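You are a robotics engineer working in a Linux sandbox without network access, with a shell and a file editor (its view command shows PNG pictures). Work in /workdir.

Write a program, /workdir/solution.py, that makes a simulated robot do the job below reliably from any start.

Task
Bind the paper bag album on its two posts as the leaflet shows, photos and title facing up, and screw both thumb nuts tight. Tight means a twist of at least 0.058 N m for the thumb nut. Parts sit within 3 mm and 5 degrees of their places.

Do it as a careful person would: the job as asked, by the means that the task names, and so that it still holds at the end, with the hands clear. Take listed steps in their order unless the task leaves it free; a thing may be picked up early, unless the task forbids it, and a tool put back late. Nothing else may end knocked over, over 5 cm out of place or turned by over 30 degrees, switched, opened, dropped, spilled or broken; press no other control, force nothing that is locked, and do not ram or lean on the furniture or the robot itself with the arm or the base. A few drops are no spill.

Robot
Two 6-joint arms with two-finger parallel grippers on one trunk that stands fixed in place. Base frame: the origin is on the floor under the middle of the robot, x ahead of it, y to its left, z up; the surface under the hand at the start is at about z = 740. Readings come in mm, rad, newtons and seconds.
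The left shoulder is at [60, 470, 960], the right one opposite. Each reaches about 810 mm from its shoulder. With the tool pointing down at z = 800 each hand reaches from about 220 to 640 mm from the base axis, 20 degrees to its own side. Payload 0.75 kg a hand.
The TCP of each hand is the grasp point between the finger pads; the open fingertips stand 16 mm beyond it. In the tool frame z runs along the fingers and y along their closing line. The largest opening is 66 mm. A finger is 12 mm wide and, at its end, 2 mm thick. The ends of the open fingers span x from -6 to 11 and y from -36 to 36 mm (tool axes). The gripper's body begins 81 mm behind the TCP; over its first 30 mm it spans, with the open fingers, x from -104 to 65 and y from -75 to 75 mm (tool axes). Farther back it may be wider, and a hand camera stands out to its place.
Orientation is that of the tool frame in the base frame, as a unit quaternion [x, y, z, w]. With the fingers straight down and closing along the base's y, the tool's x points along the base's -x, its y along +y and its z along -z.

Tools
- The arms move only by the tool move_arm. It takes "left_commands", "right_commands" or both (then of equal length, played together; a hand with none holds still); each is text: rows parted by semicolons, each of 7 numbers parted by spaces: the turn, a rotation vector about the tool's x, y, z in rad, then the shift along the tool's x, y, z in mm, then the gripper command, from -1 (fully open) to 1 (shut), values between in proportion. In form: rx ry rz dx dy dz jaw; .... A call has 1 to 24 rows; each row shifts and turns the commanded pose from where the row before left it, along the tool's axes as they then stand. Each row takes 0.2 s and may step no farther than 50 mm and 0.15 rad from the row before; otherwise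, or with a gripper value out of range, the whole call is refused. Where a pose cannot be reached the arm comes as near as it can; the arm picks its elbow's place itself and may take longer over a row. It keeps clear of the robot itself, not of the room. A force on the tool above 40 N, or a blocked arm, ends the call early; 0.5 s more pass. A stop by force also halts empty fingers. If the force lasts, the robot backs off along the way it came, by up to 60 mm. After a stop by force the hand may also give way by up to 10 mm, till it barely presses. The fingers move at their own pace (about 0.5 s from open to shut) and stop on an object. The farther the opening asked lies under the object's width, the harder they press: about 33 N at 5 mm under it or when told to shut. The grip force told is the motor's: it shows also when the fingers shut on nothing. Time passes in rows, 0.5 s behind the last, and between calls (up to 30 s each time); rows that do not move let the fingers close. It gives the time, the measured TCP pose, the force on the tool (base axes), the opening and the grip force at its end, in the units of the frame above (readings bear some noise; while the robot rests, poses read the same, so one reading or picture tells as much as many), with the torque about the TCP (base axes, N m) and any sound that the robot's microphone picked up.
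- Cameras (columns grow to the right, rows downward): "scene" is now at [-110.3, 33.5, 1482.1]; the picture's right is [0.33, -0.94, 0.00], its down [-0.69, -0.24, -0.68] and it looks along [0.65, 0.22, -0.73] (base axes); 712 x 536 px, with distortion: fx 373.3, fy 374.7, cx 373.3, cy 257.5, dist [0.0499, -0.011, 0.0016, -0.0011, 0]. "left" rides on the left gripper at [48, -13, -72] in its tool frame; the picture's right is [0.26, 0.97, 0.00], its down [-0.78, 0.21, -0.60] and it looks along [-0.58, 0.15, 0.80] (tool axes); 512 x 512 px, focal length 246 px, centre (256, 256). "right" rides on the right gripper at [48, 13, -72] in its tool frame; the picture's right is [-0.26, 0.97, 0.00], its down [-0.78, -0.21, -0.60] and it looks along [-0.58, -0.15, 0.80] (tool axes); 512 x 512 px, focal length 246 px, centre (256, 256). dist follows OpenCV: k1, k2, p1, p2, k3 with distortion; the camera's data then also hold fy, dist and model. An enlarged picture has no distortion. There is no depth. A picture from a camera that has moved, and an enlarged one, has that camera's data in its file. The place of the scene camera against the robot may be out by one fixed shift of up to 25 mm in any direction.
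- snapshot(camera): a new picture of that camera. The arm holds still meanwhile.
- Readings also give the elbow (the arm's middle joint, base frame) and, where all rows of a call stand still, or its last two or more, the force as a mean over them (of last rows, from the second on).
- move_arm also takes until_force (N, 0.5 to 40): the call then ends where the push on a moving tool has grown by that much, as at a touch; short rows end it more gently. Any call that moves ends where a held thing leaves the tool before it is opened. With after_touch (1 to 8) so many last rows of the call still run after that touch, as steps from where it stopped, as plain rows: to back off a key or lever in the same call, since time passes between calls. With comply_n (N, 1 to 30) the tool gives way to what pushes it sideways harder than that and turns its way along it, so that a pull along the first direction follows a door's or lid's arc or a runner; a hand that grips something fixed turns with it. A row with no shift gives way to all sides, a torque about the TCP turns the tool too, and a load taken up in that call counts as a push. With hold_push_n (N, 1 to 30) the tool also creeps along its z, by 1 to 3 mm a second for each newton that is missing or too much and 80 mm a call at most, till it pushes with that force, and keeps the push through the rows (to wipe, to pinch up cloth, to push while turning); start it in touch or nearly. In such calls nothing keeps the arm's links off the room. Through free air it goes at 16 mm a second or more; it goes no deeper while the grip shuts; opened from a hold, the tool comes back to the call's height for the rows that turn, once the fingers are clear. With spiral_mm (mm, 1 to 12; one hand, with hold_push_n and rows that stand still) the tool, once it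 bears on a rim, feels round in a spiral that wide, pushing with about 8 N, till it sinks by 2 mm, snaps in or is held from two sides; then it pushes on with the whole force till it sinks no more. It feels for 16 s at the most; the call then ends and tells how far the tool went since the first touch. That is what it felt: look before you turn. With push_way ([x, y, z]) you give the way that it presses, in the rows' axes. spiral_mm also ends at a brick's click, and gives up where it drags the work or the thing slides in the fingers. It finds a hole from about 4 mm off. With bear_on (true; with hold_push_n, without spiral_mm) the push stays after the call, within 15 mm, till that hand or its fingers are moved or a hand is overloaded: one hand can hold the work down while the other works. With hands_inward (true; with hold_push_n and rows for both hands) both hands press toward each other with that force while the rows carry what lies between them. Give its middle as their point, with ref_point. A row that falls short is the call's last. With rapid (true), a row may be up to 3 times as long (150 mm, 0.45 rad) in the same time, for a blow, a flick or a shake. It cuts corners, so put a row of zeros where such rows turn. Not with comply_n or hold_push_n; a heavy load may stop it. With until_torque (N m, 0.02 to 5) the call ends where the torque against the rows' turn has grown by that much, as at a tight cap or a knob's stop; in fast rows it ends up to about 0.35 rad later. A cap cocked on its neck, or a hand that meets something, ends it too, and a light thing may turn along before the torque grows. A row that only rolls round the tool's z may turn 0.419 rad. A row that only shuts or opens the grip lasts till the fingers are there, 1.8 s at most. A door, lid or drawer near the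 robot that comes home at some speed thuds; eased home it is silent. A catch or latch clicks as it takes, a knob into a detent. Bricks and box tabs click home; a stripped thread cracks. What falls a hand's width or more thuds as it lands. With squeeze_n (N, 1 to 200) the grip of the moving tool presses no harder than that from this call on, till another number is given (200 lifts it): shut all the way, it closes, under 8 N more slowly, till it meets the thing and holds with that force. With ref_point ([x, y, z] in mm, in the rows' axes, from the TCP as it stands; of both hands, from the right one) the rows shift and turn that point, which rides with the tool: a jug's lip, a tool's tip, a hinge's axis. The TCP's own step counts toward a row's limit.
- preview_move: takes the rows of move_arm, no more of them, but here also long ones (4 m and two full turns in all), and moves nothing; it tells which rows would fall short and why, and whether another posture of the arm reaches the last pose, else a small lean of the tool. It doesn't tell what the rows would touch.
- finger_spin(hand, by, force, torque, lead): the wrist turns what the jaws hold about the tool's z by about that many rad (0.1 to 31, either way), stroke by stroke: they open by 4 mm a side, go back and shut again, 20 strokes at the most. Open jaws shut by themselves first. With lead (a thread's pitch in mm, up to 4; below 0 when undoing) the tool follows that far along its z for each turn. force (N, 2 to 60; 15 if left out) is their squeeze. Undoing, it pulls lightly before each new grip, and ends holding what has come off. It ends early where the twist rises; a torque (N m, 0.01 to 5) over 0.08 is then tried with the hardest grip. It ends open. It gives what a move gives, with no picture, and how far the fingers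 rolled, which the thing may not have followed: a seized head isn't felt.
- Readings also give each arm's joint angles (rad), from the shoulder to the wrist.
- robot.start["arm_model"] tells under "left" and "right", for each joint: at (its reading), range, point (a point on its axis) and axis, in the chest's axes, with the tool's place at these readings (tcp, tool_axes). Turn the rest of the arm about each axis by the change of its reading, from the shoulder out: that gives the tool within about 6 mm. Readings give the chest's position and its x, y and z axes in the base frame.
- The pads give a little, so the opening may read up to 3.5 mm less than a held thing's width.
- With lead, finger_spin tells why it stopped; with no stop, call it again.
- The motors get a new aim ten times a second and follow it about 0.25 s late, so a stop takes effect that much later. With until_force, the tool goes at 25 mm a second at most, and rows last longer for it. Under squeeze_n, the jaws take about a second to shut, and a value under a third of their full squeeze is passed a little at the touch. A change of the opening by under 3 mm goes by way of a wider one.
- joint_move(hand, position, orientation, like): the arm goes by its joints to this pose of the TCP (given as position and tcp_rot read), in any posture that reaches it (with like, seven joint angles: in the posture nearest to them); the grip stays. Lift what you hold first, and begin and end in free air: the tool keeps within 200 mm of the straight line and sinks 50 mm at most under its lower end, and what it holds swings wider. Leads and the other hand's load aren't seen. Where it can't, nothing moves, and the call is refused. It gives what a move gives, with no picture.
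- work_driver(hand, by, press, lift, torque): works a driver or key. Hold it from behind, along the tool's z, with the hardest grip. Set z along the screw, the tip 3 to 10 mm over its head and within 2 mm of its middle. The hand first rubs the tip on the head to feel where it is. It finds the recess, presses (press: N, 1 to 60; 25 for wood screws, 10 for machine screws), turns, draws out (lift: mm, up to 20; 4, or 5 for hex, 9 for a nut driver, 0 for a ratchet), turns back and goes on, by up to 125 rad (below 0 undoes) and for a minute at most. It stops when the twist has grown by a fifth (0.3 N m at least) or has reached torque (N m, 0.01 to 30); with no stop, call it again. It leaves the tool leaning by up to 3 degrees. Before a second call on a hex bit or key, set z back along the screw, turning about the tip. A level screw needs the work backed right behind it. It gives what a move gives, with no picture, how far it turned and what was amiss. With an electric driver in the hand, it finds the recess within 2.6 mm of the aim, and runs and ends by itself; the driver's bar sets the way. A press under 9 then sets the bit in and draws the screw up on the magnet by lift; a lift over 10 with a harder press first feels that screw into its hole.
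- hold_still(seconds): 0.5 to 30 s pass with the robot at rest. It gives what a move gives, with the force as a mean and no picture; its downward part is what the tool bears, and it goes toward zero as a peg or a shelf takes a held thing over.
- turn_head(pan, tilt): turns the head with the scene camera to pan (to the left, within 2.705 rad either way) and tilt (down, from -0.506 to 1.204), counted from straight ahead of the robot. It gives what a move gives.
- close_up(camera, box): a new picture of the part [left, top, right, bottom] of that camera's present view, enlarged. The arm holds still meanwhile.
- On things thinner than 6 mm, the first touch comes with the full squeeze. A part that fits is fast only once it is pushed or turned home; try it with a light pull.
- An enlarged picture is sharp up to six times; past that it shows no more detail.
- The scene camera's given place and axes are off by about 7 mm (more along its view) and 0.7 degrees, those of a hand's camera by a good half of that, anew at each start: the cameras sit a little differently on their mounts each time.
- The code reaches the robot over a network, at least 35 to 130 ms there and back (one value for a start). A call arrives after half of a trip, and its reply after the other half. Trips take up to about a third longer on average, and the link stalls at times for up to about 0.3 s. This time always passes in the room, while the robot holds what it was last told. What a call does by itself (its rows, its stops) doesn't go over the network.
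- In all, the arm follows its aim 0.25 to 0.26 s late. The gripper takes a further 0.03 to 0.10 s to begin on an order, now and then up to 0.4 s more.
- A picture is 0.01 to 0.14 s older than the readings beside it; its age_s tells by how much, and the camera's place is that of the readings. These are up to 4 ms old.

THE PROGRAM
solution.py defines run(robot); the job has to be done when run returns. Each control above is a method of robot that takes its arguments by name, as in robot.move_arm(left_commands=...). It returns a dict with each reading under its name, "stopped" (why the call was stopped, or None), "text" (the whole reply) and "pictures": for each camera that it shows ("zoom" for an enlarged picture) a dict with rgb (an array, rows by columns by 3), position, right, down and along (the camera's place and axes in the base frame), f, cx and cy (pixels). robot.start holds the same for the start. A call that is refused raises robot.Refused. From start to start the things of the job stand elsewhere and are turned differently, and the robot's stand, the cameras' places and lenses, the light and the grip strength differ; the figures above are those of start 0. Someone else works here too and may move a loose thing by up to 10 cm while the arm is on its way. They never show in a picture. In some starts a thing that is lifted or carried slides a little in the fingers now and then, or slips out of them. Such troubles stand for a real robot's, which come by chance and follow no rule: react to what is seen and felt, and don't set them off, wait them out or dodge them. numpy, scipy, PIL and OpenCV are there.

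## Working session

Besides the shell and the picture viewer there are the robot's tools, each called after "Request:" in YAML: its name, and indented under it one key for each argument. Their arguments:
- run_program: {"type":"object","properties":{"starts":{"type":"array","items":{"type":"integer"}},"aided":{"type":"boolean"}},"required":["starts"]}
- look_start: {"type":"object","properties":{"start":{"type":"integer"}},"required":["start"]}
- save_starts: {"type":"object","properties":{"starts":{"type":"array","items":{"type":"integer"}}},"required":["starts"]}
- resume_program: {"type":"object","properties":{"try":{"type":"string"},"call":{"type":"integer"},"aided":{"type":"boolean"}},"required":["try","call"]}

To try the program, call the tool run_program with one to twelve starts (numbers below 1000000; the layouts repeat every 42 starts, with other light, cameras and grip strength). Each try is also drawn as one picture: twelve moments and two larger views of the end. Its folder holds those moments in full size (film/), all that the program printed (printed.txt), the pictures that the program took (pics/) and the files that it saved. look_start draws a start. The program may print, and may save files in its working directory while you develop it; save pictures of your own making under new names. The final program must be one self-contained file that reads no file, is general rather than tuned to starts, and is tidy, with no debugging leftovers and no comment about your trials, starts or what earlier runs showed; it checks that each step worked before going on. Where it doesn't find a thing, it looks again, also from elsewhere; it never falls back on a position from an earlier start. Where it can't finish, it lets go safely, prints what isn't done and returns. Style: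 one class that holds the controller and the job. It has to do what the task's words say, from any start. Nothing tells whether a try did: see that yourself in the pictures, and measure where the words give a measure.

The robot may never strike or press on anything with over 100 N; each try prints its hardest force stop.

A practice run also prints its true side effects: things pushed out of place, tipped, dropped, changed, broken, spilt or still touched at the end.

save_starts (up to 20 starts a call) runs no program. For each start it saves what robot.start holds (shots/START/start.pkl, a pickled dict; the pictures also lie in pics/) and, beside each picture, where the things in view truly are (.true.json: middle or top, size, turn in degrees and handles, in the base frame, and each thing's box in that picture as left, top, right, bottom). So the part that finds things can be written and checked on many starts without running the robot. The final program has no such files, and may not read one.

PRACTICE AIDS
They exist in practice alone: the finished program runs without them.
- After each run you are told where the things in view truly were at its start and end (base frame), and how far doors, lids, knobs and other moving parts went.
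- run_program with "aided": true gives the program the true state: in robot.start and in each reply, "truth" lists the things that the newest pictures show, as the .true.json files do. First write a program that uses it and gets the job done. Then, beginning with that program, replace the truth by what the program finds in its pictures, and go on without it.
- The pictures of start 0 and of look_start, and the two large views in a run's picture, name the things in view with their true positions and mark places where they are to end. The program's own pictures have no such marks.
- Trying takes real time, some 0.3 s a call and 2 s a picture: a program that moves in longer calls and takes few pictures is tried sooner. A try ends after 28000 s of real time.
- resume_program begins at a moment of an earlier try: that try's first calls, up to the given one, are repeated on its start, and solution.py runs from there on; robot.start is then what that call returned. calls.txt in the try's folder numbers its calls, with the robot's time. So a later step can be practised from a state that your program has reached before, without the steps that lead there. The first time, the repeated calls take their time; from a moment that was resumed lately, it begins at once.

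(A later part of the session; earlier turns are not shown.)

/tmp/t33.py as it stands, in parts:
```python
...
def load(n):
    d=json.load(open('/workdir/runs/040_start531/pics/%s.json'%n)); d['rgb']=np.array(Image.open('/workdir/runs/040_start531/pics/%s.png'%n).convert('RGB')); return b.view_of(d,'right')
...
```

```bash
cd /workdir; cat src/75_loose*; cat src/90_job*
```

```text
# Between which readings of the opening a thing is held well.
WIDTHS = {'strip': (12, 17.3), 'nut': (15.8, 23)}
#FUNC
class Part:
    # ----------------------------------------------------------- loose things

    def choose(self, names, goal, direct=True):
        """The plan for the one of these loose things that is easiest to bring to a goal, if need be by a tight way."""
        for halts, self.caution, dearest in ((0, 1.0, 10), (2, 1.0, 1e3), (2, 0.2, 1e3), (2, -0.6, 1e3))[not direct:]:
            plans = [self.plan_carry(name, goal, halts, direct) for name in names]
            self.caution, plan = 1.0, min(plans, key=lambda plan: plan.cost, default=None)
            if plan is not None and plan.cost < dearest:
                return plan
        return None

    def approach(self, plan):
        """Brings the open hand over a loose thing and looks whether it still lies there; after two misses it feels instead."""
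        arm, strip = plan.arm, plan.taken.kind == 'strip'
        self.park(self.other(arm))
        self.set_jaws(arm, plan.opening, 1)
        tcp, axes = tool_for(plan.taken, plan.wide)
        self.travel(arm, self.solve(arm, tcp + 35 * Z, axes))
        self.look(arm)
        view = self.zoom(arm, self.outline_of(self.eye(arm), plan.taken)[:, 0], 12)
        seen, fit, share = self.see_loose(view, plan.taken, 5 if strip else 3, 0.06 * strip, [plan.name])
        if share < 0.3:
            return True
        if fit > 0.28:
            plan.taken = seen
        if fit > 0.58 or len(self.misses) > 2:
            return True
        if strip:
            return fit > 0.45 and self.is_white(view, seen)
        return fit > 0.28 and (norm(at_height(view, self.brass(view), seen.middle[2]) - seen.middle) < 10).any()

    def take(self, plan):
        """Grips a loose thing and lifts it; tells whether it is held."""
        arm, thing, point = plan.arm, plan.taken, plan.wide.middle
        tcp, axes = tool_for(thing, plan.wide)

        def height():
            return self.slopes(arm, point)[1][2] - thing.middle[2]

        self.glide(arm, tcp + 16 * Z, axes, pace=0.4)
        if height() < 28:
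            self.settle(arm, thing.middle + 16 * Z, axes, point, 1.5, (-4, 4), tries=2)
            self.glide(arm, tcp + 2 * Z, axes, pace=0.2)
        if height() < 12:
            self.settle(arm, thing.middle, axes, point, 1.5, (0, 6), (0.04, 0.04, 0.03), tries=2)
            self.sink(arm, point, height() + (thing.kind == 'strip'))
        width, (least, most) = self.grasp(arm, 14) if height() < 8 else 0, WIDTHS[thing.kind]
        if not least < width < most:
            if width > 10 and plan.skew:
                self.drag(plan)
            self.release(arm, plan.opening)
            return False
        self.attach(arm, thing)
        middle = plan.shut.middle + (arm.held.middle - point) * [1, 0, 1]
        arm.held = part(thing.kind, middle, arm.held.axes @ plan.wide.axes.T @ plan.shut.axes)
        self.glide(arm, tcp + (35 if tcp[2] < 800 else max(880 - tcp[2], 25)) * Z, axes, pace=0.4)
        return True

    def drag(self, plan):
        """Slides a thing that is held too poorly to be lifted a little way, to where it can be gripped better."""
        arm, (tcp, axes), thing = plan.arm, self.pose(plan.arm), plan.taken
        shifts = about(Z, np.arange(12) * np.pi / 6) @ (40 * X)
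        self.attach(arm, thing)
        ways = [self.line(arm, (tcp + 4 * Z, axes), (tcp + 4 * Z + shift, axes), 6) for shift in shifts]
        room = np.minimum([self.clearance(arm, way, 20, [plan.name]).min() for way in ways], 2)
        arm.held, grips = None, self.grips(thing.kind, False)
        costs = [(self.ways_to_hold(changed(thing, middle=thing.middle + shift), grips, [plan.name])[0] + grips.awkward).min()
                 if free > room.max() - 3 else np.inf for shift, free in zip(shifts, room)]
        if np.isfinite(min(costs)):
            self.glide(arm, tcp + shifts[np.argmin(costs)], pace=0.15, learn=False)

    def release(self, arm, width):
        """Opens the fingers and lifts them clear."""
        self.ungrasp(arm, width)
        tcp, _ = self.pose(arm)
        self.glide(arm, tcp + (35 if tcp[2] < 800 else max(890 - tcp[2], 25)) * Z, pace=0.5)

    def put_down(self, arm, place):
        tcp, axes = tool_for(place, arm.held)
        self.travel(arm, self.solve(arm, tcp + 35 * Z, axes))
        self.look(arm)
        self.glide(arm, tcp + 3 * Z, axes, pace=0.3)
        self.lower(arm, place.middle[2] - 0.5)
        self.release(arm, 26)

    def put_aside(self, arm):
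        """Lays the held strip or nut on the free mat, wherever that is handiest."""
        grip = SimpleNamespace(middle=arm.held.middle[None], axes=arm.held.axes[None], opening=np.array([26.0]))
        found, side, held, arm.held = [], int(arm is self.right), arm.held, None
        for place in self.resting_places(changed(held, axes=DOWN @ held.axes)):
            cost, axes = self.ways_to_hold(changed(place, middle=place.middle + 2 * Z), grip, [])
            found.append((cost[side, 0], changed(place, axes=axes[side, 0])))
        arm.held, (cost, place) = held, min(found, key=lambda each: each[0])
        if not np.isfinite(cost):
            raise Trouble('there is no place to put a %s down' % held.kind)
        self.put_down(arm, place)

    def carry(self, plan):
        """Takes a loose thing and, if the plan is only a first leg, puts it down again; tells whether it is held."""
        self.misses.append(tool_for(plan.taken, plan.wide)[1])
        try:
            taken = self.approach(plan) and self.take(plan)
        finally:
            del self.loose[plan.name]
        if taken:
            self.misses.clear()
        if taken and not plan.final:
            self.put_down(plan.arm, plan.placed)
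        return plan.arm.held is not None

    def fetch(self, goal, needed):
        """Takes a strip or a nut in a grip that suits the goal; gives the arm and the pose to give the thing there."""
        for attempt in range(8):
            if attempt or len(self.known(goal.kind)) < needed:
                self.search(goal.kind, needed)
            names = self.known(goal.kind)
            plan = self.choose([name for name in names if self.loose[name].middle[2] > 800] or names, goal)
            if (plan is None or len(self.misses) > 2) and self.draw_board(names if plan is None else [plan.name]):
                continue
            if plan is None:
                raise Trouble('no loose %s was found within reach' % goal.kind)
            if self.carry(plan):
                return plan.arm, plan.placed
        raise Trouble('no %s could be taken' % goal.kind)

    def free_nuts(self, again):
        """Moves to the open mat any nut that the grown album would put out of reach."""
        goal = part('nut', [*self.posts[1, :2], STARTED])
        for _ in range(9):
            self.search('nut', 2)
            stack, self.things['stack'] = self.things['stack'], block(*ALBUM, 846)
            hemmed = [name for name in self.known('nut')
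                      if self.loose[name].middle[0] > NEST[0][1] and self.plan_carry(name, goal, 2).cost > 14]
            self.things['stack'] = stack
            plan = self.choose(hemmed, goal, direct=False)
            if (plan is None or len(self.misses) > 2) and self.draw_board(hemmed):
                continue
            if plan is None:
                return
            self.carry(plan)

    def bind_strip(self, needed, again):
        if again and self.watch_posts() == 'strip':
            return self.add_layer()
        arm, placed = self.fetch(self.seat('strip', TIPS - 4), needed)
        if placed.axes[0, 0] < 0:
            arm.held.axes = arm.held.axes @ about(Z, np.pi)
        self.travel(arm, self.solve(arm, *tool_for(self.seat('strip', TIPS + 16), arm.held)))
        self.look(arm)
        self.thread(arm, arm, 0)
        self.glide(arm, *tool_for(self.seat('strip', min(self.top + 8, TIPS - 6)), arm.held), pace=0.25, learn=False)
        self.release(arm, 24)
        if arm is self.right:
            self.park(arm)
        if self.watch_posts() != 'strip':
            raise Trouble('a strip does not lie on the posts')
        self.add_layer()
#FUNC
class Part:
    # ----------------------------------------------------------------- the job

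    def prepare(self, again):
        """Finds the board and what lies on it, and learns how the arms stand to it."""
        if self.slots is None:
            self.things = {'table': block((200, 900), (-900, 900), 890)}
            for arm in self.arms:
                arm.state[ORIGIN] = 0
                self.take_up(arm)
            for arm in self.arms:
                self.park(arm)
            self.take_bearings([0.0])
            self.furnish()
            self.slots = self.order_of_slots()
        self.survey()
        for arm in (self.right, self.left):
            self.park(self.other(arm))
            self.calibrate(arm)

    def draw_back(self):
        """Lifts the hands into free air, lays aside a strip or a nut that they hold, and parks them."""
        for arm in self.arms:
            if arm.jaw > 0.9 and (arm.held is None or self.on_thread(arm)):
                self.ungrasp(arm, 27)
            tcp, _ = self.pose(arm)
            if tcp[2] < 890 or arm.held is not None and arm.held.kind == 'sheet':
                self.glide(arm, tcp + np.clip(900 - tcp[2], 45, 60) * Z, pace=0.3, learn=False)
        for arm in sorted(self.arms, key=lambda arm: arm.held is not None):
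            if arm.held is not None and arm.held.kind != 'sheet':
                self.put_aside(arm)
            self.park(arm)

    def achieve(self, step, *arguments):
        """Does a step; after a mishap it draws back, and the step looks how far it has got and goes on."""
        for again in range(5):
            try:
                if again:
                    self.draw_back()
                return step(*arguments, again)
            except Exception:
                if again == 4:
                    raise

    def let_go(self):
        """Leaves both hands empty and clear of the work."""
        self.draw_back()
        if self.right.held is not None:
            self.return_sheet()
            self.park(self.right)

    def work(self):
        steps = [('finding the parts', self.prepare), ('finding the nuts', self.free_nuts)]
        for i, colour in enumerate(PAGES):
            steps += [('the %s page' % colour, self.bind_sheet, i), ('spacer strip %d' % (i + 1), self.bind_strip, 4 - i)]
        steps += [('the front cover', self.bind_sheet, 4), ('the far nut', self.fasten, 1), ('the near nut', self.fasten, 0)]
        try:
            while steps:
                self.achieve(*steps[0][1:])
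                del steps[0]
        except Exception as trouble:
            print('Not done: %s (%s).' % (', '.join(step[0] for step in steps), trouble))
        try:
            self.let_go()
        except Exception as trouble:
            print('The hands could not be brought clear (%s).' % trouble)
#TAIL
def run(robot):
    AlbumBinder(robot).work()
```

```bash
cd /workdir; cat src/10_arm*; cat src/50_grip*
```

```text
class Part:
    # ------------------------------------------------------------------ the arms

    def new_arm(self, name):
        start = self.robot.start
        arm = SimpleNamespace(
            name=name, side=-1.0 if name == 'left' else 1.0,
            shoulder=np.array(start['arm_model'][name]['point'][1]) + np.round(start['chest position']),
            state=np.zeros(26), usual=np.zeros(26), doubt=np.eye(26), misfit=0.0, looks=[], tips=None,
            aim=None, calls=0, trim=np.zeros((2, 6)), jaw=-1.0, held=None, gripped=0.0, best_score=0.0)
        arm.state[SAG] = arm.usual[SAG] = [0.002, 0.002, 0.001, 0.001]
        _, _, tcp, axes = self.chain(arm, self.joints(arm))
        view = self.view_of(start['pictures'][name])
        arm.camera = changed(view, p=(view.p - tcp) @ axes, R=axes.T @ view.R, mat_tint=np.zeros(2))
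        return arm

    def call(self, control, **arguments):
        reply = getattr(self.robot, control)(**arguments)
        if 'left_position' in reply:
            self.now = reply
        return reply

    @staticmethod
    def chain(arm, q):
        """Elbow, wrist, TCP and tool axes of the ideal arm, in the base frame."""
        q = np.asarray(q)
        waist = about(Z, arm.side * q[..., 0])
        elbow = arm.shoulder + waist @ about(Y, q[..., 1]) @ UPPER_ARM
        fore = waist @ about(Y, q[..., 1] + q[..., 2])
        wrist = elbow + FOREARM * fore[..., 2]
        axes = fore @ about(Z, arm.side * q[..., 3]) @ about(Y, q[..., 4]) @ about(Z, arm.side * q[..., 5])
        return elbow, wrist, wrist + HAND * axes[..., 2], axes

    @staticmethod
    def unchain(arm, tcp, axes):
        """Joint angles of the ideal arm for poses in the base frame; out of reach it is stretched."""
        wrist = tcp - HAND * axes[..., 2] - arm.shoulder
        upper, crook = norm(UPPER_ARM), np.arctan2(UPPER_ARM[0], UPPER_ARM[2])
        heading = np.arctan2(wrist[..., 1], wrist[..., 0])
        bend = np.arccos(np.clip((norm(wrist) ** 2 - upper ** 2 - FOREARM ** 2) / (2 * upper * FOREARM), -1, 1))
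        lean = (np.arctan2(norm(wrist[..., :2]), wrist[..., 2])
                - np.arctan2(FOREARM * np.sin(bend), upper + FOREARM * np.cos(bend)))
        rest = about(Y, -lean - bend) @ about(Z, -heading) @ axes
        return np.stack([arm.side * heading, lean - crook, bend + crook,
                         arm.side * np.arctan2(rest[..., 1, 2], rest[..., 0, 2]),
                         np.arccos(np.clip(rest[..., 2, 2], -1, 1)),
                         arm.side * np.arctan2(rest[..., 2, 1], -rest[..., 2, 0])], -1)

    @staticmethod
    def weights(arm, q):
        """How hard gravity turns the shoulder, the elbow and the first two wrist joints; about 1 at most."""
        fore = q[..., 1] + q[..., 2]
        pitch = np.sin(fore) * np.cos(q[..., 4]) * np.cos(q[..., 3]) + np.cos(fore) * np.sin(q[..., 4])
        hand = np.sin(fore) * np.cos(q[..., 4]) + np.cos(fore) * np.sin(q[..., 4]) * np.cos(q[..., 3])
        elbow = 0.8 * np.sin(fore) + 0.2 * hand
        return np.stack([0.6 * np.sin(q[..., 1] + 0.2) + 0.4 * elbow, elbow,
                         -np.sin(fore) * np.sin(q[..., 4]) * np.sin(q[..., 3]), pitch], -1)

    def joints(self, arm):
        """The joint readings, refined by the finer reading of the TCP's place."""
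        q = np.array(self.now[arm.name + '_joint angles'])[[0, 1, 3, 4, 5, 6]]
        tcp = self.chain(arm, q + np.vstack([np.zeros(6), 1e-5 * np.eye(6)]))[2]
        slope = (tcp[1:] - tcp[0]).T / 1e-5
        miss = self.now[arm.name + '_position'] - tcp[0]
        return q + slope.T @ np.linalg.solve(slope @ slope.T + 300.0 ** 2 * np.eye(3), miss)

    def bending(self, arm, q, state):
        """What the true joint angles have beyond those that are read."""
        extra = state[..., OFFSET] + state[..., NEARBY] + 0 * q
        extra[..., 1:5] += state[..., SAG] * self.weights(arm, q)
        return extra

    def links(self, arm, q, state=None):
        """The true elbow, wrist, TCP and tool axes at these readings, in the board's frame."""
        state = arm.state if state is None else state
        *points, axes = self.chain(arm, q + self.bending(arm, q, state))
        back = about(Z, -state[..., YAW])
        return [apply(back, point - state[..., ORIGIN]) for point in points] + [back @ axes]

    def pose(self, arm, q=None):
        return self.links(arm, self.joints(arm) if q is None else q)[2:]

    def solve(self, arm, tcp, axes):
        """The readings at which the tool truly has these poses."""
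        forth = about(Z, arm.state[YAW])
        q = self.unchain(arm, apply(forth, np.asarray(tcp, float)) + arm.state[ORIGIN], forth @ axes)
        return q - self.bending(arm, q - arm.state[OFFSET], arm.state)

    def lag(self, arm, q, way):
        """How far each joint comes to rest from its command, by the way it last moved; 0 for one at ease."""
        weight = np.r_[0.0, self.weights(arm, q), 0.0]
        sag = np.array([0, 28, 9, 8, 5, 0]) * weight + [0, 6, 0, 0, 0, 0]
        band = np.array([3.1, 7, 7, 2, 4.3, 3.3]) + np.array([0, 18, 2, 2, 0, 0]) * abs(weight)
        return (sag - way * band) / 1000 + arm.trim.mean(0) + way * (arm.trim[0] - arm.trim[1]) / 2

    def take_up(self, arm):
        """Commands the pose where the arm stands, so that its command is known again."""
        q = self.joints(arm)
        arm.aim, arm.calls = q - self.lag(arm, q, 0), 0
        _, _, tcp, axes = self.chain(arm, arm.aim)
        try:
            self.call('joint_move', hand=arm.name, position=tcp.tolist(),
                      orientation=Rotation.from_matrix(axes).as_quat().tolist(), like=np.insert(arm.aim, 2, 0).tolist())
        except self.robot.Refused:
            arm.aim = q

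    def send(self, arm, aims, jaws=None, **options):
        """Plays joint commands as rows of the tool; tells whether all of them were played."""
        jaws = [arm.jaw] * len(aims) if jaws is None else jaws
        rows, last = [], arm.aim
        for aim, jaw in zip(aims, jaws):
            _, _, ends, axes = self.chain(arm, np.array([last, aim]))
            count = int(max(norm(ends[1] - ends[0]) / 47, norm(turn_of(axes[0].T @ axes[1])) / 0.14)) + 1
            steps = np.linspace(last, aim, count + 1)
            _, _, tcp, axes = self.chain(arm, steps)
            for i in range(count):
                row = [*turn_of(axes[i].T @ axes[i + 1]), *((tcp[i + 1] - tcp[i]) @ axes[i]), jaw]
                rows.append((' '.join('%.6f' % value for value in row), steps[i + 1], jaw))
            last = aim
        for first in range(0, len(rows), 24):
            some = rows[first:first + 24]
            reply = self.call('move_arm', **{arm.name + '_commands': ';'.join(row[0] for row in some)}, **options)
            (_, arm.aim, arm.jaw), arm.calls = some[-1], arm.calls + 1
            short = reply['stopped'] or 'out of reach' in reply['text']
            if short:
                self.take_up(arm)
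            if arm.held is not None and self.width(arm) < 0.4 * arm.gripped:
                arm.held = None
                raise Trouble('a part slipped out of the %s hand' % arm.name)
            if short:
                return False
        return True

    def follow(self, arm, path, pace=1.0, jaw=None, learn=True, **options):
        """Moves along finely spaced joint readings, leading each joint by its lag."""
        path = np.vstack([self.joints(arm), path])
        _, _, tcp, axes = self.chain(arm, path)
        cost = np.max([norm(np.diff(tcp, axis=0)) / 35, abs(np.diff(path, axis=0)).max(1) / 0.14,
                       norm(turn_of(axes[:-1].transpose(0, 2, 1) @ axes[1:])) / 0.11], 0)
        cost = np.r_[0, np.cumsum(cost + 1e-9)] / pace
        count = int(cost[-1]) + 1
        shares = np.r_[0.4, np.ones(count - 1), 0.4] if count > 1 else np.ones(1)
        marks = np.cumsum(shares) / shares.sum() * cost[-1]
        points = np.stack([np.interp(marks, cost, joint) for joint in path.T], 1)
        aims, last, way = [], path[0], np.zeros(6)
        for point in points:
            moves = abs(point - last) > 4e-4
            way, last = np.where(moves, np.sign(point - last), way), np.where(moves, point, last)
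            aims.append(point - self.lag(arm, point, way))
        done = self.send(arm, aims, None if jaw is None else [jaw] * len(aims), **options)
        if done and learn:
            miss = np.clip(self.joints(arm) - points[-1], -0.015, 0.015) * abs(way)
            arm.trim[(way < 0).astype(int), np.arange(6)] += np.array([0.2, 0.3, 0.15, 0.1, 0.1, 0.1]) * miss
            arm.trim = np.clip(arm.trim, -0.02, 0.02)
        return done

    def line(self, arm, start, end, count=24):
        """Joint readings along the straight way between two poses."""
        share = np.linspace(0, 1, count + 1)[1:, None]
        axes = start[1] @ turn(share * turn_of(start[1].T @ end[1]))
        return self.solve(arm, start[0] + share * (np.asarray(end[0]) - start[0]), axes)

    def glide(self, arm, tcp, axes=None, **options):
        start = self.pose(arm)
        return self.follow(arm, self.line(arm, start, (tcp, start[1] if axes is None else axes)), **options)

    def slopes(self, arm, point):
        """The joints, a point that rides with the tool, the tool's axes, and how both follow each joint."""
        q = self.joints(arm)
        places, frames = self.pose(arm, q + np.vstack([np.zeros(6), 1e-5 * np.eye(6)]))
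        places = places + frames @ point
        return q, places[0], frames[0], np.hstack([places[1:] - places[0], turn_of(frames[1:] @ frames[0].T)]).T / 1e-5

    def settle(self, arm, goal, axes, point, within=0.7, above=(-1.0, 1.0), slant=(0.025, 0.025, 0.012), tries=6):
        """Brings a point that rides with the tool to where the shoulder alone would lower it onto a goal.

        It ends between the given heights above the goal; what is left of the error sideways is given back.
        """
        for attempt in range(tries + 1):
            q, place, now, slope = self.slopes(arm, point)
            fall, height = slope[:3, 1] / slope[2, 1], place[2] - goal[2]
            aside, skew = goal + height * fall - place, turn_of(axes @ now.T)
            square, level = (abs(skew) < slant).all(), above[0] < height < above[1]
            if norm(aside) < within and square and level or attempt == tries:
                return norm(aside)
            if square:
                step = np.r_[np.linalg.solve(slope[:3, :3], aside), np.zeros(3)]
            else:
                step = np.linalg.solve(slope, np.r_[aside, skew])
            landing = height + slope[2] @ step - slope[2, 1] * step[1]
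            step[1] = 0 if above[0] < landing < above[1] else (np.mean(above) - landing) / slope[2, 1]
            step[[0, 2]] *= norm(slope[:2, [0, 2]].T) * abs(step[[0, 2]]) > 0.55 * within
            self.follow(arm, [q + step])

    def sink(self, arm, point, depth, rows=3, **options):
        """Lowers the tool by the shoulder alone, which leaves the other joints where they stick."""
        q, _, _, slope = self.slopes(arm, point)
        step = -depth / slope[2, 1] * np.eye(6)[1]
        return self.send(arm, np.linspace(q, q + step, rows + 1)[1:] - self.lag(arm, q, np.sign(step)), **options)

    def set_jaws(self, arm, width, rows=3, **options):
        self.send(arm, [arm.aim] * rows, [1 - 2 * width / OPENING] * rows, **options)
        return self.now[arm.name + '_grip_width']
# Half sizes. A strip's and a nut's own frame lies in its middle, z up, a strip's x along it.
STRIP, NUT = np.array([55.0, 8.0, 2.0]), np.array([9.0, 9.0, 6.5])
#FUNC
def part(kind, middle, axes=np.eye(3)):
    return SimpleNamespace(kind=kind, middle=np.array(middle, float), axes=axes)


def bounds(thing):
    """An upright box round a strip or a nut."""
    if thing.kind == 'nut':
        return box(thing.middle, [9, 9, 9 - 2.5 * thing.axes[2, 2] ** 8])
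    return box(thing.middle, STRIP + 55 * abs(thing.axes[2, 0]) * Z, np.arctan2(thing.axes[1, 0], thing.axes[0, 0]))
class Part:
    # -------------------------------------------------------- choosing a grip

    def grips(self, kind, shut):
        """Ways to hold a strip or a nut: its middle and axes in the tool's frame, how awkward each is,
        and how much more so for setting it on the posts, when the camera has to see it well.

        The thing may lie askew between the open fingers; it turns straight as they shut.
        """
        pad = np.array([3.5, 0, 16])
        if kind == 'strip':
            tilt, skew, along = lattice(np.radians([-48, -40, -32, -24, -16, -8, 0, 8, 16, 24, 30, 35, 39]),
                                        np.arange(-3, 4) * 0.3, np.arange(-48, 49, 8)).T
            askew = skew * (not shut)
            axes = about(Y, -tilt) @ about(X, np.pi) @ about(Z, askew)
            up = axes[..., 2]
            middle = pad - (3.5 * abs(up[:, :1]) - 2) * up - along[:, None] * axes[..., 0]
            awkward = abs(tilt) * 2 + abs(skew) * 20 + (along / 30) ** 2
            seen = np.all([in_view(arm.camera, holes(part(kind, middle, axes)), 22) for arm in self.arms], (0, 2))
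            blind = np.where(seen & (tilt > -0.45) & (abs(along) < 41), abs(tilt - 0.35) * 5, np.inf)
            opening = 23 + 8 * abs(askew) + 18 * askew ** 2
        else:
            tilts = np.r_[-54, -51, -45, -40, -35, -30:-8:3, -5, 0, 10, 20, 25, 30, 36, 39]
            tilts = np.r_[tilts, (tilts + 360) % 360 - 180, -110, -90, -70, 70, 90, 110]
            tilt, skew, aside = lattice(np.radians(tilts), [-0.19, 0, 0.19], [-2.5, 0, 2.5]).T
            askew = skew * (not shut)
            axes = about(Y, -tilt) @ about(X, np.pi + askew)
            middle = pad - np.outer(3.5 - 23 * askew ** 2, Z) + np.outer(aside, X)
            awkward = abs(tilt) + abs(skew) * 20 + abs(aside)
            blind = np.where((abs(tilt - 0.45) < 0.3) & (skew == 0), abs(tilt - 0.55) * 9, np.inf)
            opening = np.full(len(tilt), 25.0)
        return SimpleNamespace(middle=middle, axes=axes, awkward=awkward, blind=blind, skew=skew, opening=opening)

    def reach_cost(self, arm, tcp, axes, opening, without=()):
        """How awkward these tool poses are, with the way down to them; infinite where they can't be had."""
        shape, tcp, axes = tcp.shape[:-1], tcp.reshape(-1, 3), axes.reshape(-1, 3, 3)
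        low, high = self.solve(arm, tcp + 1.5 * Z, axes), self.solve(arm, tcp + 35 * Z, axes)
        margin = np.minimum(np.minimum(low, high) - JOINT_LOW, JOINT_HIGH - np.maximum(low, high))
        cost = (np.maximum(1 - margin / [0.3, 0.3, 0.6, 0.4, 0.3, 0.4], 0) ** 2).sum(1) * 8
        good = np.nonzero((margin > [0.1, 0.02, 0.1, 0.1, 0.1, 0.1]).all(1))[0]
        for q, room in ((low, 0), (high, 3)):
            good = good[self.clearance(arm, q[good], opening, without, mate_at=PARKED) > room]
        return np.where(np.isin(np.arange(len(cost)), good), cost, np.inf).reshape(shape)

    def ways_to_hold(self, thing, grips, without, shunned=()):
        """For each arm and grip, the cost of holding a thing that lies so, and the best of its like poses."""
        first, count = thing.axes, 2 if thing.kind == 'strip' else 36
        if thing.kind == 'nut' and abs(first[2, 2]) < 0.97:
            first, count = frame(first[:, 2], np.cross(Z, first[:, 2])), 2
        alike = first @ about(Z, np.arange(count) * 2 * np.pi / count)
        tool = alike @ grips.axes.transpose(0, 2, 1)[:, None]
        tcp = thing.middle - apply(tool, grips.middle[:, None])
        cost = np.full((2, *tcp.shape[:2]), np.inf)
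        for opening in np.unique(grips.opening):
            some = grips.opening == opening
            cost[:, some] = [self.reach_cost(arm, tcp[some], tool[some], opening, without) for arm in self.arms]
        for axes in shunned:
            cost += 5 * np.exp(((tool * axes).sum((-2, -1)) - 3) / 0.15)
        return cost.min(-1), alike[cost.argmin(-1)]

    def resting_places(self, thing, name=None):
        """Poses on the free mat in which a loose thing may be put down to be gripped anew."""
        others = self.obstacles(['board', 'table', name])
        spots = lattice(np.arange(-130, 131, 20), np.arange(-130, 311, 20), [MAT + 2])
        room = distances(spots, others)
        chosen = []
        for spot in spots[np.argsort(-room)][:(room > 30).sum()]:
            if all(norm(spot - other) > 75 for other in chosen):
                chosen.append(spot)
        for x, y, _ in chosen[:7]:
            if thing.kind == 'nut':
                yield part('nut', [x, y, MAT + NUT[2]], about(X, np.pi * (thing.axes[2, 2] < -0.9)))
            for yaw in np.arange(8) * np.pi / 8:
                line = [x, y, MAT + STRIP[2]] + np.linspace(-55, 55, 13)[:, None] * about(Z, yaw)[:, 0]
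                if thing.kind == 'nut':
                    yield part('nut', [x, y, MAT + NUT[0]], about(Z, 2 * yaw) @ about(Y, np.pi / 2))
                elif distances(line, others).min() > 20 and (abs(line[:, :2]) < BOARD).all():
                    yield part('strip', line[6], about(Z, yaw))

    def plan_carry(self, name, goal, halts, direct=True):
        """The first leg of the best way to bring a loose thing to a goal pose, with halts to change the grip."""
        thing = self.loose[name]
        wide, shut = self.grips(thing.kind, False), self.grips(thing.kind, True)
        take, taken = self.ways_to_hold(thing, wide, [name], self.misses)
        give, given = self.ways_to_hold(goal, shut, [name, 'post0', 'post1'])
        take, give = take + shut.awkward, give + shut.blind
        some, stops = np.arange(take.shape[1]), [(goal, give, given)]
        total, which = take + give, np.zeros(take.shape, int)
        if halts and np.isfinite(take.min()) and (total.min() > 10 or not direct):
            some = np.unique([np.argsort(cost, axis=1)[:, :10] for cost in (take, give + shut.awkward)])
            if thing.kind == 'nut' and thing.axes[2, 2] < 0.9:
                some = np.union1d(some, np.nonzero(shut.skew == 0)[0])
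            grips = SimpleNamespace(**{key: values[some] for key, values in vars(shut).items()})
            take, taken, stops = take[:, some], taken[:, some], [(goal, give[:, some], given[:, some])]
            stops += [(place, *self.ways_to_hold(place, grips, [name])) for place in self.resting_places(thing, name)]
            hold = np.array([cost for _, cost, _ in stops])
            rest = np.r_[0, np.full(len(stops) - 1, np.inf)][:, None, None]
            for _ in range(halts):
                rest[1:, 0, 0] = 7 + (hold[1:] + grips.awkward + (hold + rest).min(0)).min((1, 2))
            rest[0] = 0 if direct else np.inf
            total, which = take + (hold + rest).min(0), (hold + rest).argmin(0)
        side, grip = np.unravel_index(total.argmin(), total.shape)
        (place, _, placed), index = stops[which[side, grip]], some[grip]
        return SimpleNamespace(cost=total.min(), name=name, arm=self.arms[side], final=place is goal,
                               opening=wide.opening[index], skew=wide.skew[index],
                               wide=part(thing.kind, wide.middle[index], wide.axes[index]),
                               shut=part(thing.kind, shut.middle[index], shut.axes[index]),
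                               taken=changed(thing, axes=taken[side, grip]), placed=changed(place, axes=placed[side, grip]))
```

```bash
cd /workdir; cat dev/devbot.py | head -150; cat dev/full.py; grep -n "" runs/044_start679/out.txt | tail -60 | cut -c1-190
```

```text
import sys,pickle,os,time,traceback
from core import *
from PIL import Image
np.set_printoptions(precision=2,suppress=True,linewidth=200)
D=np.radians
class Dev(AlbumBinder):
    def __init__(s,robot,resume=None):
        s.n=0; s.log=[]; s.truth=robot.start.get('truth'); s.out=open('out.txt','w',buffering=1)
        if resume:
            s.__dict__.update(pickle.load(open(resume,'rb'))); s.robot=robot
            if 'left_position' in robot.start: s.now=robot.start
        else: super().__init__(robot)
        s.t0=time.time()
        if s.truth and not resume: s.B=np.zeros(3); any('board' in t['name'] for t in s.truth) and s.trueB()
    quiet=loud=False; lastfit=None; limit=1500
    def say(s,*a): s.quiet or print(s.n,*a,file=s.out)
    def call(s,control,**k):
        if s.n>s.limit: s.quiet=False; s.say('GIVE UP'); s.save(); raise SystemExit
        r=super().call(control,**k); s.n+=1
        if r.get('truth'): s.truth=r['truth']
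        s.log.append((s.n,control,k,{a:b for a,b in r.items() if a!='pictures'},[(a.aim,a.state) for a in s.arms]))
        if r.get('sound') or 'sound' in r['text'] or 'heard' in r['text']: s.quiet=False; s.say('SOUND',[l for l in r['text'].split('\n') if 'sound' in l or 'heard' in l])
        if r['stopped'] or 'reach' in r['text']: s.quiet=False; s.say('STOP',r['stopped'],r['text'][:200].replace('\n',' | '))
        return r
    def keep(s,view,name):
        pickle.dump(view,open('v%04d_%s.pkl'%(s.n,name),'wb')); return view
    def look(s,arm,*a,**k):
        m=arm.misfit; p0=s.pose(arm)[0]; v=super().look(arm,*a,**k); s.say('look',arm.name,v.fixed,'%.1f'%(arm.misfit-m),s.pose(arm)[0]-p0)
        v.q=s.joints(arm); v.tool=s.pose(arm); return s.keep(v,arm.name)
    def zoom(s,arm,*a,**k):
        v=super().zoom(arm,*a,**k); v.tool=s.pose(arm); return s.keep(v,arm.name+'z')
    def check(s,name):
        pickle.dump({k:v for k,v in s.__dict__.items() if k not in('robot','out','log')},open('ck_%s.pkl'%name,'wb')); s.say('CHECK',name); s.save()
    def save(s): pickle.dump(s.log,open('log.pkl','wb'))
    def true(s,name):
        return [dict(t,at=np.array(t['centre'])-s.B) for t in s.truth if name in t['name']]
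    def aided_origin(s):
        B=[t for t in s.truth if 'board' in t['name']][0]['centre']; s.B=np.array([B[0],B[1],0.])
        for a in s.arms: a.state[ORIGIN]=s.B-[1.5,0,0]; a.doubt[16,16]=a.doubt[17,17]=4
    def jump(s,arm,p,R,**k):
        q=s.solve(arm,np.array(p,float),R)
        if (q<JOINT_LOW).any() or (q>JOINT_HIGH).any(): s.say('LIMIT',p,q); return False
        return s.follow(arm,np.linspace(s.joints(arm),q,40)[1:],**k)
    def count_squares(s,v):
        p=v.p.copy(); r=super().count_squares(v); s.say('  squares',r,(v.p-p)/25.4); return r
    def scene(s,P): return s.keep(super().scene(P),'scene')
    def see_nut(s,*a):
        x=super().see_nut(*a); s.say('  see_nut',x and (x.middle,x.axes[:,2],round(x.worth,2))); return x
    def fix_nut(s,arm,v):
        m=arm.held.middle; super().fix_nut(arm,v); s.say('  held nut',arm.held.middle-m,'rel',(s.carried(arm).middle-s.posts).ravel())
    def fix_post(s,v,i):
        m=s.posts[i].copy(); super().fix_post(v,i); s.say('  post moved',s.posts[i]-m)
    def fix_posts(s,*a):
        r=super().fix_posts(*a); s.say('  uppermost',r); return r
    def survey(s):
        super().survey(); s.say('  survey',*['%s%s'%(t.kind[0],t.middle.round().astype(int).tolist()) for t in s.loose.values()])
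    def choose(s,*a,**k):
        p=super().choose(*a,**k)
        if p: s.say('  plan',p.name,p.arm.name,'%.1f'%p.cost,'final' if p.final else p.placed.middle,p.taken.middle,'tool',tool_for(p.taken,p.wide)[1][:,2],'skew %.2f'%p.skew)
        return p
    def achieve(s,step,*a):
        def logged(*a):
            s.say('STEP',step.__name__,a,'t',s.now['t'],'real %.0f'%(time.time()-s.t0))
            try: return step(*a)
            except Exception as e:
                s.say('TROUBLE',repr(e),' < '.join('%s:%d'%(f.name,f.lineno) for f in traceback.extract_tb(e.__traceback__)[:0:-1] if 'core' in f.filename)); s.scene_zoom([0,0,790],330); s.dump(); s.save(); raise
        super().achieve(logged,*a); s.check(step.__name__+''.join(map(str,a)))
    def draw_back(s):
        try: super().draw_back()
        except Exception as e: s.say('TROUBLE in draw_back',repr(e),' < '.join('%s:%d'%(f.name,f.lineno) for f in traceback.extract_tb(e.__traceback__)[:0:-1] if 'core' in f.filename)); raise
    def dump(s):
        if s.truth: s.say('  TRUTH',*['%s%s y%d t%d;'%(t['name'].split()[-1],t['at'].astype(int).tolist(),t['yaw'],t['tilt']) for t in s.true('') if 'yaw' in t and 'leaflet' not in t['name']])
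    def turn_nut(s,arm,middle,axes,hard):
        s.quiet=True
        try: t=super().turn_nut(arm,middle,axes,hard)
        finally: s.quiet=False
        s.say('  hard' if hard else '  light',t,s.slopes(arm,PAD)[1]-middle)
        return t
    def plan_stroke(s,*a):
        arm,axes=super().plan_stroke(*a); s.say('  stroke',arm.name,len(axes)*5-5,axes[0][:,2]); return arm,axes
    def nut_height(s,i):
        h=super().nut_height(i); s.say('  nut height',h,s.lastfit)
        if s.truth: s.say('  TRUE',[(t['at'].tolist(),t['foot_top_z'],t['tilt']) for n in ('nut','back cover') for t in s.true(n) if t['at'][2]>790])
        return h
    def sightings(s,*a):
        r=super().sightings(*a); s.lastfit=r[1]; return r
    def approach(s,plan):
        s.loud=True
        try: r=super().approach(plan)
        finally: s.loud=False
        if not r: s.say('  NOT THERE'); s.dump()
        return r
    def take(s,plan):
        r=super().take(plan)
        if not r: s.say('  MISSED'); s.dump()
        return r
    def trueB(s):
        B=[t for t in s.truth if 'board' in t['name']][0]['centre']; s.B=np.array([B[0],B[1],0.])
    def state(s,arm,tag=''):
        p,R=s.pose(arm); n=arm.name
        s.say(tag,n,'t',s.now['t'],p,'z',R[:,2],'w',s.now[n+'_grip_width'],s.now[n+'_gripper_force'],'F',s.now[n+'_ft_force'])
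    def scene_zoom(s,P,mm,name='scene'):
        return s.scene(np.array(P)+lattice([-mm,mm],[-mm,mm],[0])*.7)
    def why(s,arm,q,opening=None,without=()):
        keep=s.things,s.loose; th={**s.things,**{k:bounds(t) for k,t in s.loose.items()}}; out={}
        s.things={}; s.loose={}; base=out['mate']=s.clearance(arm,q,opening).min()
        for k in th:
            if k in without: continue
            s.things={k:th[k]}; c=s.clearance(arm,q,opening).min()
            if c<min(base,25): out[k]=c
        s.things,s.loose=keep
        return {k:round(float(v),1) for k,v in out.items()}
    def true_loose(s):
        out=[]
        for t in s.true('strip'): out.append(part('strip',np.r_[t['at'][:2],np.mean(t['foot_top_z'])],about(Z,D(t['yaw']+90))))
        for t in s.true('nut'): out.append(part('nut',np.r_[t['at'][:2],np.mean(t['foot_top_z'])+(0.2 if t['tilt']==90 else 0)],about(Z,D(t['yaw']))@about(Y,D(t['tilt']))))
        return [changed(o,worth=2) for o in out if o.middle[2]<800]
    def aided_survey(s):
        s.loose={'%s%d'%(t.kind,i):t for i,t in enumerate(s.true_loose())}
    def see_holes(s,view,thing,*a):
        t,fit=super().see_holes(view,thing,*a); s.say('  holes fit %.2f'%fit,'moved',(holes(t)-holes(thing)).ravel(),'rel',(holes(t)-s.posts).ravel()); return t,fit
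    def see_posts(s,*a,**k):
        p,fit=super().see_posts(*a,**k); s.say('  posts fit %.2f'%fit,p[:,:2].ravel()); return p,fit
    def settle(s,*a,**k):
        n=s.n; e=super().settle(*a,**k); s.say('  settle %.2f in %d'%(e,s.n-n)); return e
    def set_jaws(s,arm,w,*a,**k):
        t=s.now['t']; r=super().set_jaws(arm,w,*a,**k); s.say('  jaws',w,'->',r,s.now[arm.name+'_gripper_force'],'dt %.1f'%(s.now['t']-t)); return r
    def show_true(s,name):
        s.say('  TRUE',[(t['at'].tolist(),t['yaw'],t['tilt']) for n in (name,'back cover') for t in s.true(n) if abs(t['at'][0]-40)<70 and abs(t['at'][1])<90 and t['at'][2]>790])
    def see_loose(s,view,thing,*a,**k):
        t,fit,share=super().see_loose(view,thing,*a,**k); s.loud and s.say('  loose fit %.2f share %.2f'%(fit,share),t.middle,'moved',t.middle-thing.middle,'%.1f'%np.degrees(turn_of(t.axes@thing.axes.T)[2])); return t,fit,share
    def release(s,arm,width):
        if width==40: s.state(arm,'  PULLED'); s.scene_zoom([0,0,790],330); s.say('  PULLED',[(t['at'],t['yaw']+90) for t in s.true('board')])
        super().release(arm,width)
    def drag(s,plan):
        p=s.pose(plan.arm)[0]; super().drag(plan); s.say('  DRAGGED',s.pose(plan.arm)[0]-p,s.width(plan.arm))
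    def stir(s,arm,shift):
        p=s.pose(arm)[0]; super().stir(arm,shift); s.say('  STIRRED',s.pose(arm)[0]-p,s.width(arm))
    def draw_board(s,names):
        s.say('  DRAW?',names,s.board_drawn); return super().draw_board(names)
    def take_bearings(s,yaws):
        y=super().take_bearings(yaws); s.say('  BEARINGS',s.origin,np.degrees(y),s.truth and [(t['centre'],t['yaw']+90) for t in s.true('board')]); return y
import sys; sys.path.insert(0,'/workdir/dev')
from devbot import *
def run(robot):
    b=Dev(robot); b.work(); b.scene_zoom([40,0,830],110); b.dump(); b.check('end')
361:647   TRUE [([36.0, 60.0, 848.0], [841.0, 855.0], 0), ([6.0, 5.0, 826.0], [803.0, 850.0], 0)]
362:651   survey
363:653 look left True -5.6 [0.41 0.52 0.2 ]
364:655 look left True 7.4 [-0.09  0.35  0.35]
365:658 look right True 1.6 [ 0.13 -0.16  0.19]
366:661 look left True 1.8 [ 0.02 -0.06 -0.64]
367:663 look left True -1.9 [0.03 0.07 0.18]
368:665 look left True -7.5 [-0.21 -0.38  0.73]
369:668 look right True 10.3 [-0.66  0.62 -1.23]
370:670 look right True 2.2 [0.2  0.49 0.98]
371:673 look left True 0.9 [ 0.05 -0.3  -0.03]
372:675 look left True -1.7 [ 0.15  0.25 -0.18]
373:677 look left True -0.6 [-0.44 -0.37 -0.48]
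374:678   see_nut None
375:680 look left True -0.3 [ 0.09 -0.07  0.62]
376:681   see_nut None
377:683 look left True 2.4 [-0.02  0.09 -0.42]
378:684   see_nut None
379:686 look left True -2.9 [0.15 0.2  0.18]
380:687   see_nut None
381:689 look left True -0.3 [-0.02 -0.06  0.12]
382:690   see_nut None
383:690   DRAW? [] True
384:690 TROUBLE RuntimeError('no loose nut was found within reach') fetch:1745 < fasten:1979
385:691   TRUTH page[7, 6, 810] y-84 t0; strip[0, 57, 836] y95 t0; page[6, 6, 818] y-85 t0; strip[0, 57, 820] y-85 t0; page[6, 6, 826] y-85 t0; strip[1, 57, 812] y95 t0; page[5, 5, 834] y-85
386:692 STEP fasten (0, 3) t 1180.0 real 2283
387:694 look left True -2.2 [-0.15  0.22 -0.71]
388:695   nut height None [0.17]
389:695   TRUE [([36.0, 60.0, 848.0], [841.0, 855.0], 0), ([6.0, 5.0, 826.0], [803.0, 850.0], 0)]
390:699   survey
391:701 look left True -3.0 [ 0.12 -0.18  0.57]
392:703 look left True 6.9 [-0.3   0.34 -0.39]
393:706 look right True 2.1 [ 0.75 -0.68  0.3 ]
394:709 look left True -0.0 [-0.08  0.26 -0.12]
395:711 look left True 4.7 [-0.02  0.11 -0.01]
396:714 look left True -0.2 [-0.31 -0.6   0.73]
397:717 look right False 0.0 [0. 0. 0.]
398:719 look right False 0.0 [0. 0. 0.]
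399:722 look left True 3.4 [ 0.32 -0.05  0.12]
400:724 look left True -2.1 [-0.19 -0.05 -0.14]
401:726 look left True 0.8 [ 0.15 -0.13  0.2 ]
402:727   see_nut None
403:729 look left True 1.3 [-0.03 -0.27 -0.01]
404:730   see_nut None
405:732 look left True -0.9 [ 0.    0.11 -0.18]
406:733   see_nut (array([104.51,  68.62, 767.  ]), array([0.97, 0.26, 0.  ]), np.float32(1.41))
407:737 look left True -4.9 [-0.14 -0.01 -0.09]
408:738   see_nut None
409:738   DRAW? ['nut28'] True
410:738 TROUBLE RuntimeError('no loose nut was found within reach') fetch:1745 < fasten:1979
411:739   TRUTH page[7, 6, 810] y-84 t0; strip[0, 57, 836] y95 t0; page[6, 6, 818] y-85 t0; strip[0, 57, 820] y-85 t0; page[6, 6, 826] y-85 t0; strip[1, 57, 812] y95 t0; page[5, 5, 834] y-85
412:740 STEP fasten (0, 4) t 1270.0 real 2395
413:742 look left True 1.2 [-0.46 -0.09 -0.47]
414:743   nut height None [0.15]
415:743   TRUE [([36.0, 60.0, 848.0], [841.0, 855.0], 0), ([6.0, 5.0, 826.0], [803.0, 850.0], 0)]
416:743   DRAW? ['nut28'] True
417:743 TROUBLE RuntimeError('no loose nut was found within reach') fetch:1745 < fasten:1979
418:744   TRUTH page[7, 6, 810] y-84 t0; strip[0, 57, 836] y95 t0; page[6, 6, 818] y-85 t0; strip[0, 57, 820] y-85 t0; page[6, 6, 826] y-85 t0; strip[1, 57, 812] y95 t0; page[5, 5, 834] y-85
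419:746   TRUTH page[7, 6, 810] y-84 t0; strip[0, 57, 836] y95 t0; page[6, 6, 818] y-85 t0; strip[0, 57, 820] y-85 t0; page[6, 6, 826] y-85 t0; strip[1, 57, 812] y95 t0; page[5, 5, 834] y-85
420:746 CHECK end
```

```bash
cd /workdir; awk '$1>=465 && $1<=500' runs/044_start679/out.txt | cut -c1-200; cat src/60_hold*; python3 - <<'E'
import pickle,numpy as np
L=pickle.load(open('runs/044_start679/log.pkl','rb'))
for n,c,k,r,a in L:
    if 478<=n<=495 and 'left_position' in r: print(n,c,r['t'],r['left_position'],r['left_grip_width'],r['left_gripper_force'],r['left_ft_force'],r['stopped'],{x:y for x,y in k.items() if 'commands' not in x}, len(k.get('left_commands','').split(';')), [ (t['centre'],t['tilt']) for t in r.get('truth') or [] if 'nut' in t['name']])
E
```

```text
466   hard True [ 4.11  0.13 -2.57]
474   hard True [ 3.38  0.03 -2.69]
475   jaws 27 -> 27.4 0.2 dt 0.8
479 look left True -1.2 [-0.39 -0.08 -0.68]
480   nut height 847.4411206849337 [0.43]
480   TRUE [([75.0, 52.0, 848.0], [841.0, 855.0], 0), ([40.0, 0.0, 826.0], [803.0, 850.0], 0)]
480 CHECK fasten1
480 STEP fasten (0, 0) t 820.0 real 1831
480   plan nut6 left 3.6 final [-181.    -31.49  746.5 ] tool [-0.15  0.09 -0.98] skew 0.00
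481   jaws 25.0 -> 24.5 0.1 dt 4.4
483 look left True 3.1 [-0.03 -0.7   0.87]
484   loose fit 0.39 share 1.00 [-181.    -31.84  746.5 ] moved [ 0.   -0.34  0.  ] 0.0
486   settle 0.60 in 1
489   settle 5.61 in 2
491   jaws 0 -> 16.6 11.4 dt 1.2
493 SOUND ['heard: thud']
493 STOP stopped in row 3 (left hand): the held thing left the tool; the commanded pose is now the measured one t: 839.2 | left_position: [296.9, 104.0, 801.4] | left_tcp_rot: [0.28, 0.954, 0.011, -0.
494 TROUBLE RuntimeError('a part slipped out of the left hand') send:428 < follow:449 < travel:871 < set_nut:1858 < fasten:1980
495   TRUTH page[41, 1, 810] y-89 t0; strip[39, 52, 836] y90 t0; page[41, 1, 818] y-90 t0; strip[39, 53, 820] y-90 t0; page[40, 1, 826] y-90 t0; strip[40, 52, 812] y90 t0; page[39, 0, 834] y-90 t0; st
496   jaws 27 -> 27.0 0.2 dt 1.1
498 STEP fasten (0, 1) t 846.9 real 1866
500 look left True 2.2 [-0.29  0.59 -0.81]
PAD = np.array([3.5, 0.0, 12.0])
# How far a held part may be from where it is thought to be: along its own axes, then about them.
SLACK = {'sheet': np.array([3, 3, 0.8, 0.025, 0.025, 0.1]), 'strip': np.array([4, 0.5, 0.8, 0.04, 0.07, 0.02])}
#FUNC
def tool_for(thing, held):
    """The tool's pose that gives a held thing this pose."""
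    axes = thing.axes @ held.axes.T
    return thing.middle - axes @ held.middle, axes


def corners(kind):
    """Points on a part's outline, in its own frame."""
    if kind == 'sheet':
        return lattice(np.linspace(-58, 58, 7), np.linspace(-115, 11, 7), [-3, 3])
    return lattice(np.linspace(-55, 55, 8), [-8, 8], [-2]) if kind == 'strip' else lattice([-7, 7], [-7, 7], [-6, 6])
class Part:
    # ------------------------------------------------------------ held things

    def carried(self, arm):
        """The pose of what the hand holds."""
        tcp, axes = self.pose(arm)
        return part(arm.held.kind, tcp + axes @ arm.held.middle, axes @ arm.held.axes)

    def attach(self, arm, thing):
        """Notes that the hand holds a thing that has this pose now."""
        tcp, axes = self.pose(arm)
        arm.held = part(thing.kind, (thing.middle - tcp) @ axes, axes.T @ thing.axes)

    def width(self, arm):
        return self.now[arm.name + '_grip_width']

    def grasp(self, arm, force):
        """Shuts the fingers and gives the width of what they hold."""
        arm.gripped = self.set_jaws(arm, 0, 1, squeeze_n=force)
        return arm.gripped

    def ungrasp(self, arm, width):
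        arm.held = None
        self.set_jaws(arm, width, 1)

    def fix_load(self, arm, eye, reach=8):
        """Finds how the held sheet or strip lies in the fingers, by the camera of the given arm."""
        thing, (tcp, axes) = self.carried(arm), self.pose(arm)
        pivot, tries, found = tcp + axes @ PAD, [(reach, 1, 0), (22, 3, 0)], []
        if thing.kind == 'sheet':
            tries[1:] = [(45, 3, swing) for swing in (0, 0.4, -0.4, 0.8, -0.8)]
        for reach, slack, swing in tries:
            swung = about(thing.axes[:, 2], swing)
            guess = part(thing.kind, pivot + swung @ (thing.middle - pivot), swung @ thing.axes)
            found.append(self.see_holes(self.zoom(eye, holes(guess), reach + 5), guess, pivot, SLACK[thing.kind] * slack, reach))
            if found[-1][1] > 0.42:
                break
        seen, fit = max(found, key=lambda each: each[1])
        if fit < 0.33:
            raise Trouble('the holes of the held %s were not seen' % thing.kind)
        self.attach(arm, seen)

    def can_give(self, arm, goal):
        """Whether the hand, as it holds its load, has room to bring it to a pose on the posts."""
        posture = self.solve(arm, *tool_for(goal, arm.held))
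        return self.clearance(arm, posture, without=('post0', 'post1', 'stack'))[0] > -8

    def seat(self, kind, z, tilt=0.0):
        """The pose of a sheet or a strip with its holes round the posts."""
        along = self.posts[1] - self.posts[0]
        return part(kind, [*self.posts.mean(0)[:2], z], about(Z, np.arctan2(along[1], along[0])) @ about(X, -tilt))

    def align(self, arm, goal, **limits):
        return self.settle(arm, goal.middle, goal.axes @ arm.held.axes.T, arm.held.middle, **limits)

    def lower(self, arm, z):
        """Lowers the held part's middle to a height by the shoulder."""
        return self.sink(arm, arm.held.middle, self.carried(arm).middle[2] - z)
478 move_arm 820.0 [544.4, 276.7, 890.6] 27.0 0.1 [2.8, -0.6, 3.2] None {} 20 [([540.0, 182.0, 848.0], 0), ([284.0, 98.0, 747.0], 0)]
481 move_arm 824.4 [543.8, 276.6, 889.3] 24.5 0.1 [-1.6, 0.8, 2.4] None {} 1 [([540.0, 182.0, 848.0], 0), ([284.0, 98.0, 747.0], 0)]
482 move_arm 829.1 [289.5, 103.9, 793.8] 24.5 0.1 [-0.5, 0.9, 1.8] None {} 20 [([540.0, 182.0, 848.0], 0), ([284.0, 98.0, 747.0], 0)]
485 move_arm 830.5 [289.0, 103.9, 775.5] 24.5 0.1 [-4.1, 6.9, 2.1] None {} 3 [([540.0, 182.0, 848.0], 0), ([284.0, 98.0, 747.0], 0)]
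486 move_arm 831.2 [290.0, 103.1, 776.1] 24.5 0.0 [-3.2, 4.3, -1.3] None {} 1 [([540.0, 182.0, 848.0], 0), ([284.0, 98.0, 747.0], 0)]
487 move_arm 832.6 [289.1, 105.8, 766.5] 24.8 1.3 [-2.1, 4.0, 13.5] None {} 4 [([540.0, 182.0, 848.0], 0), ([284.0, 98.0, 747.0], 0)]
488 move_arm 833.6 [289.3, 105.2, 766.4] 25.2 2.4 [-7.5, 13.0, 11.9] None {} 1 [([540.0, 182.0, 848.0], 0), ([284.0, 98.0, 747.0], 0)]
489 move_arm 834.3 [289.4, 105.1, 766.5] 25.2 2.6 [-9.7, 14.2, 14.4] None {} 1 [([540.0, 182.0, 848.0], 0), ([284.0, 98.0, 747.0], 0)]
490 move_arm 835.5 [289.1, 105.4, 765.7] 24.5 0.0 [0.0, 0.1, 14.2] None {} 3 [([540.0, 182.0, 848.0], 0), ([284.0, 98.0, 747.0], 0)]
491 move_arm 836.7 [288.4, 106.2, 763.0] 16.6 11.4 [-4.2, 6.5, 11.1] None {'squeeze_n': 14} 1 [([540.0, 182.0, 848.0], 0), ([285.0, 100.0, 747.0], 0)]
492 move_arm 838.0 [290.5, 103.9, 795.7] 17.3 0.0 [5.5, -7.1, -3.2] None {} 4 [([540.0, 182.0, 848.0], 0), ([288.0, 98.0, 751.0], 23)]
493 move_arm 839.2 [296.9, 104.0, 801.4] 0.0 18.6 [-0.4, -0.5, 0.6] stopped in row 3 (left hand): the held thing left the tool; the commanded pose is now the measured one {} 24 [([540.0, 182.0, 848.0], 0), ([466.0, -311.0, 13.0], 28)]
494 joint_move 840.1 [296.0, 103.7, 801.7] 0.0 18.5 [-1.0, 1.7, 0.7] None {'hand': 'left', 'position': [300.1991743536109, 99.57433227290953, 811.610647150942], 'orientation': [0.28051444119215657, 0.9553663209114104, 0.002716001545418001, -0.09262539871144126], 'like': [0.9462322601644528, 0.6065139078062236, 0.0, 1.545318452746583, 0.11999386434654212, 1.1429129024044378, 0.31682488676589315]} 1 [([540.0, 182.0, 848.0], 0), ([600.0, -384.0, 8.0], 167)]
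```

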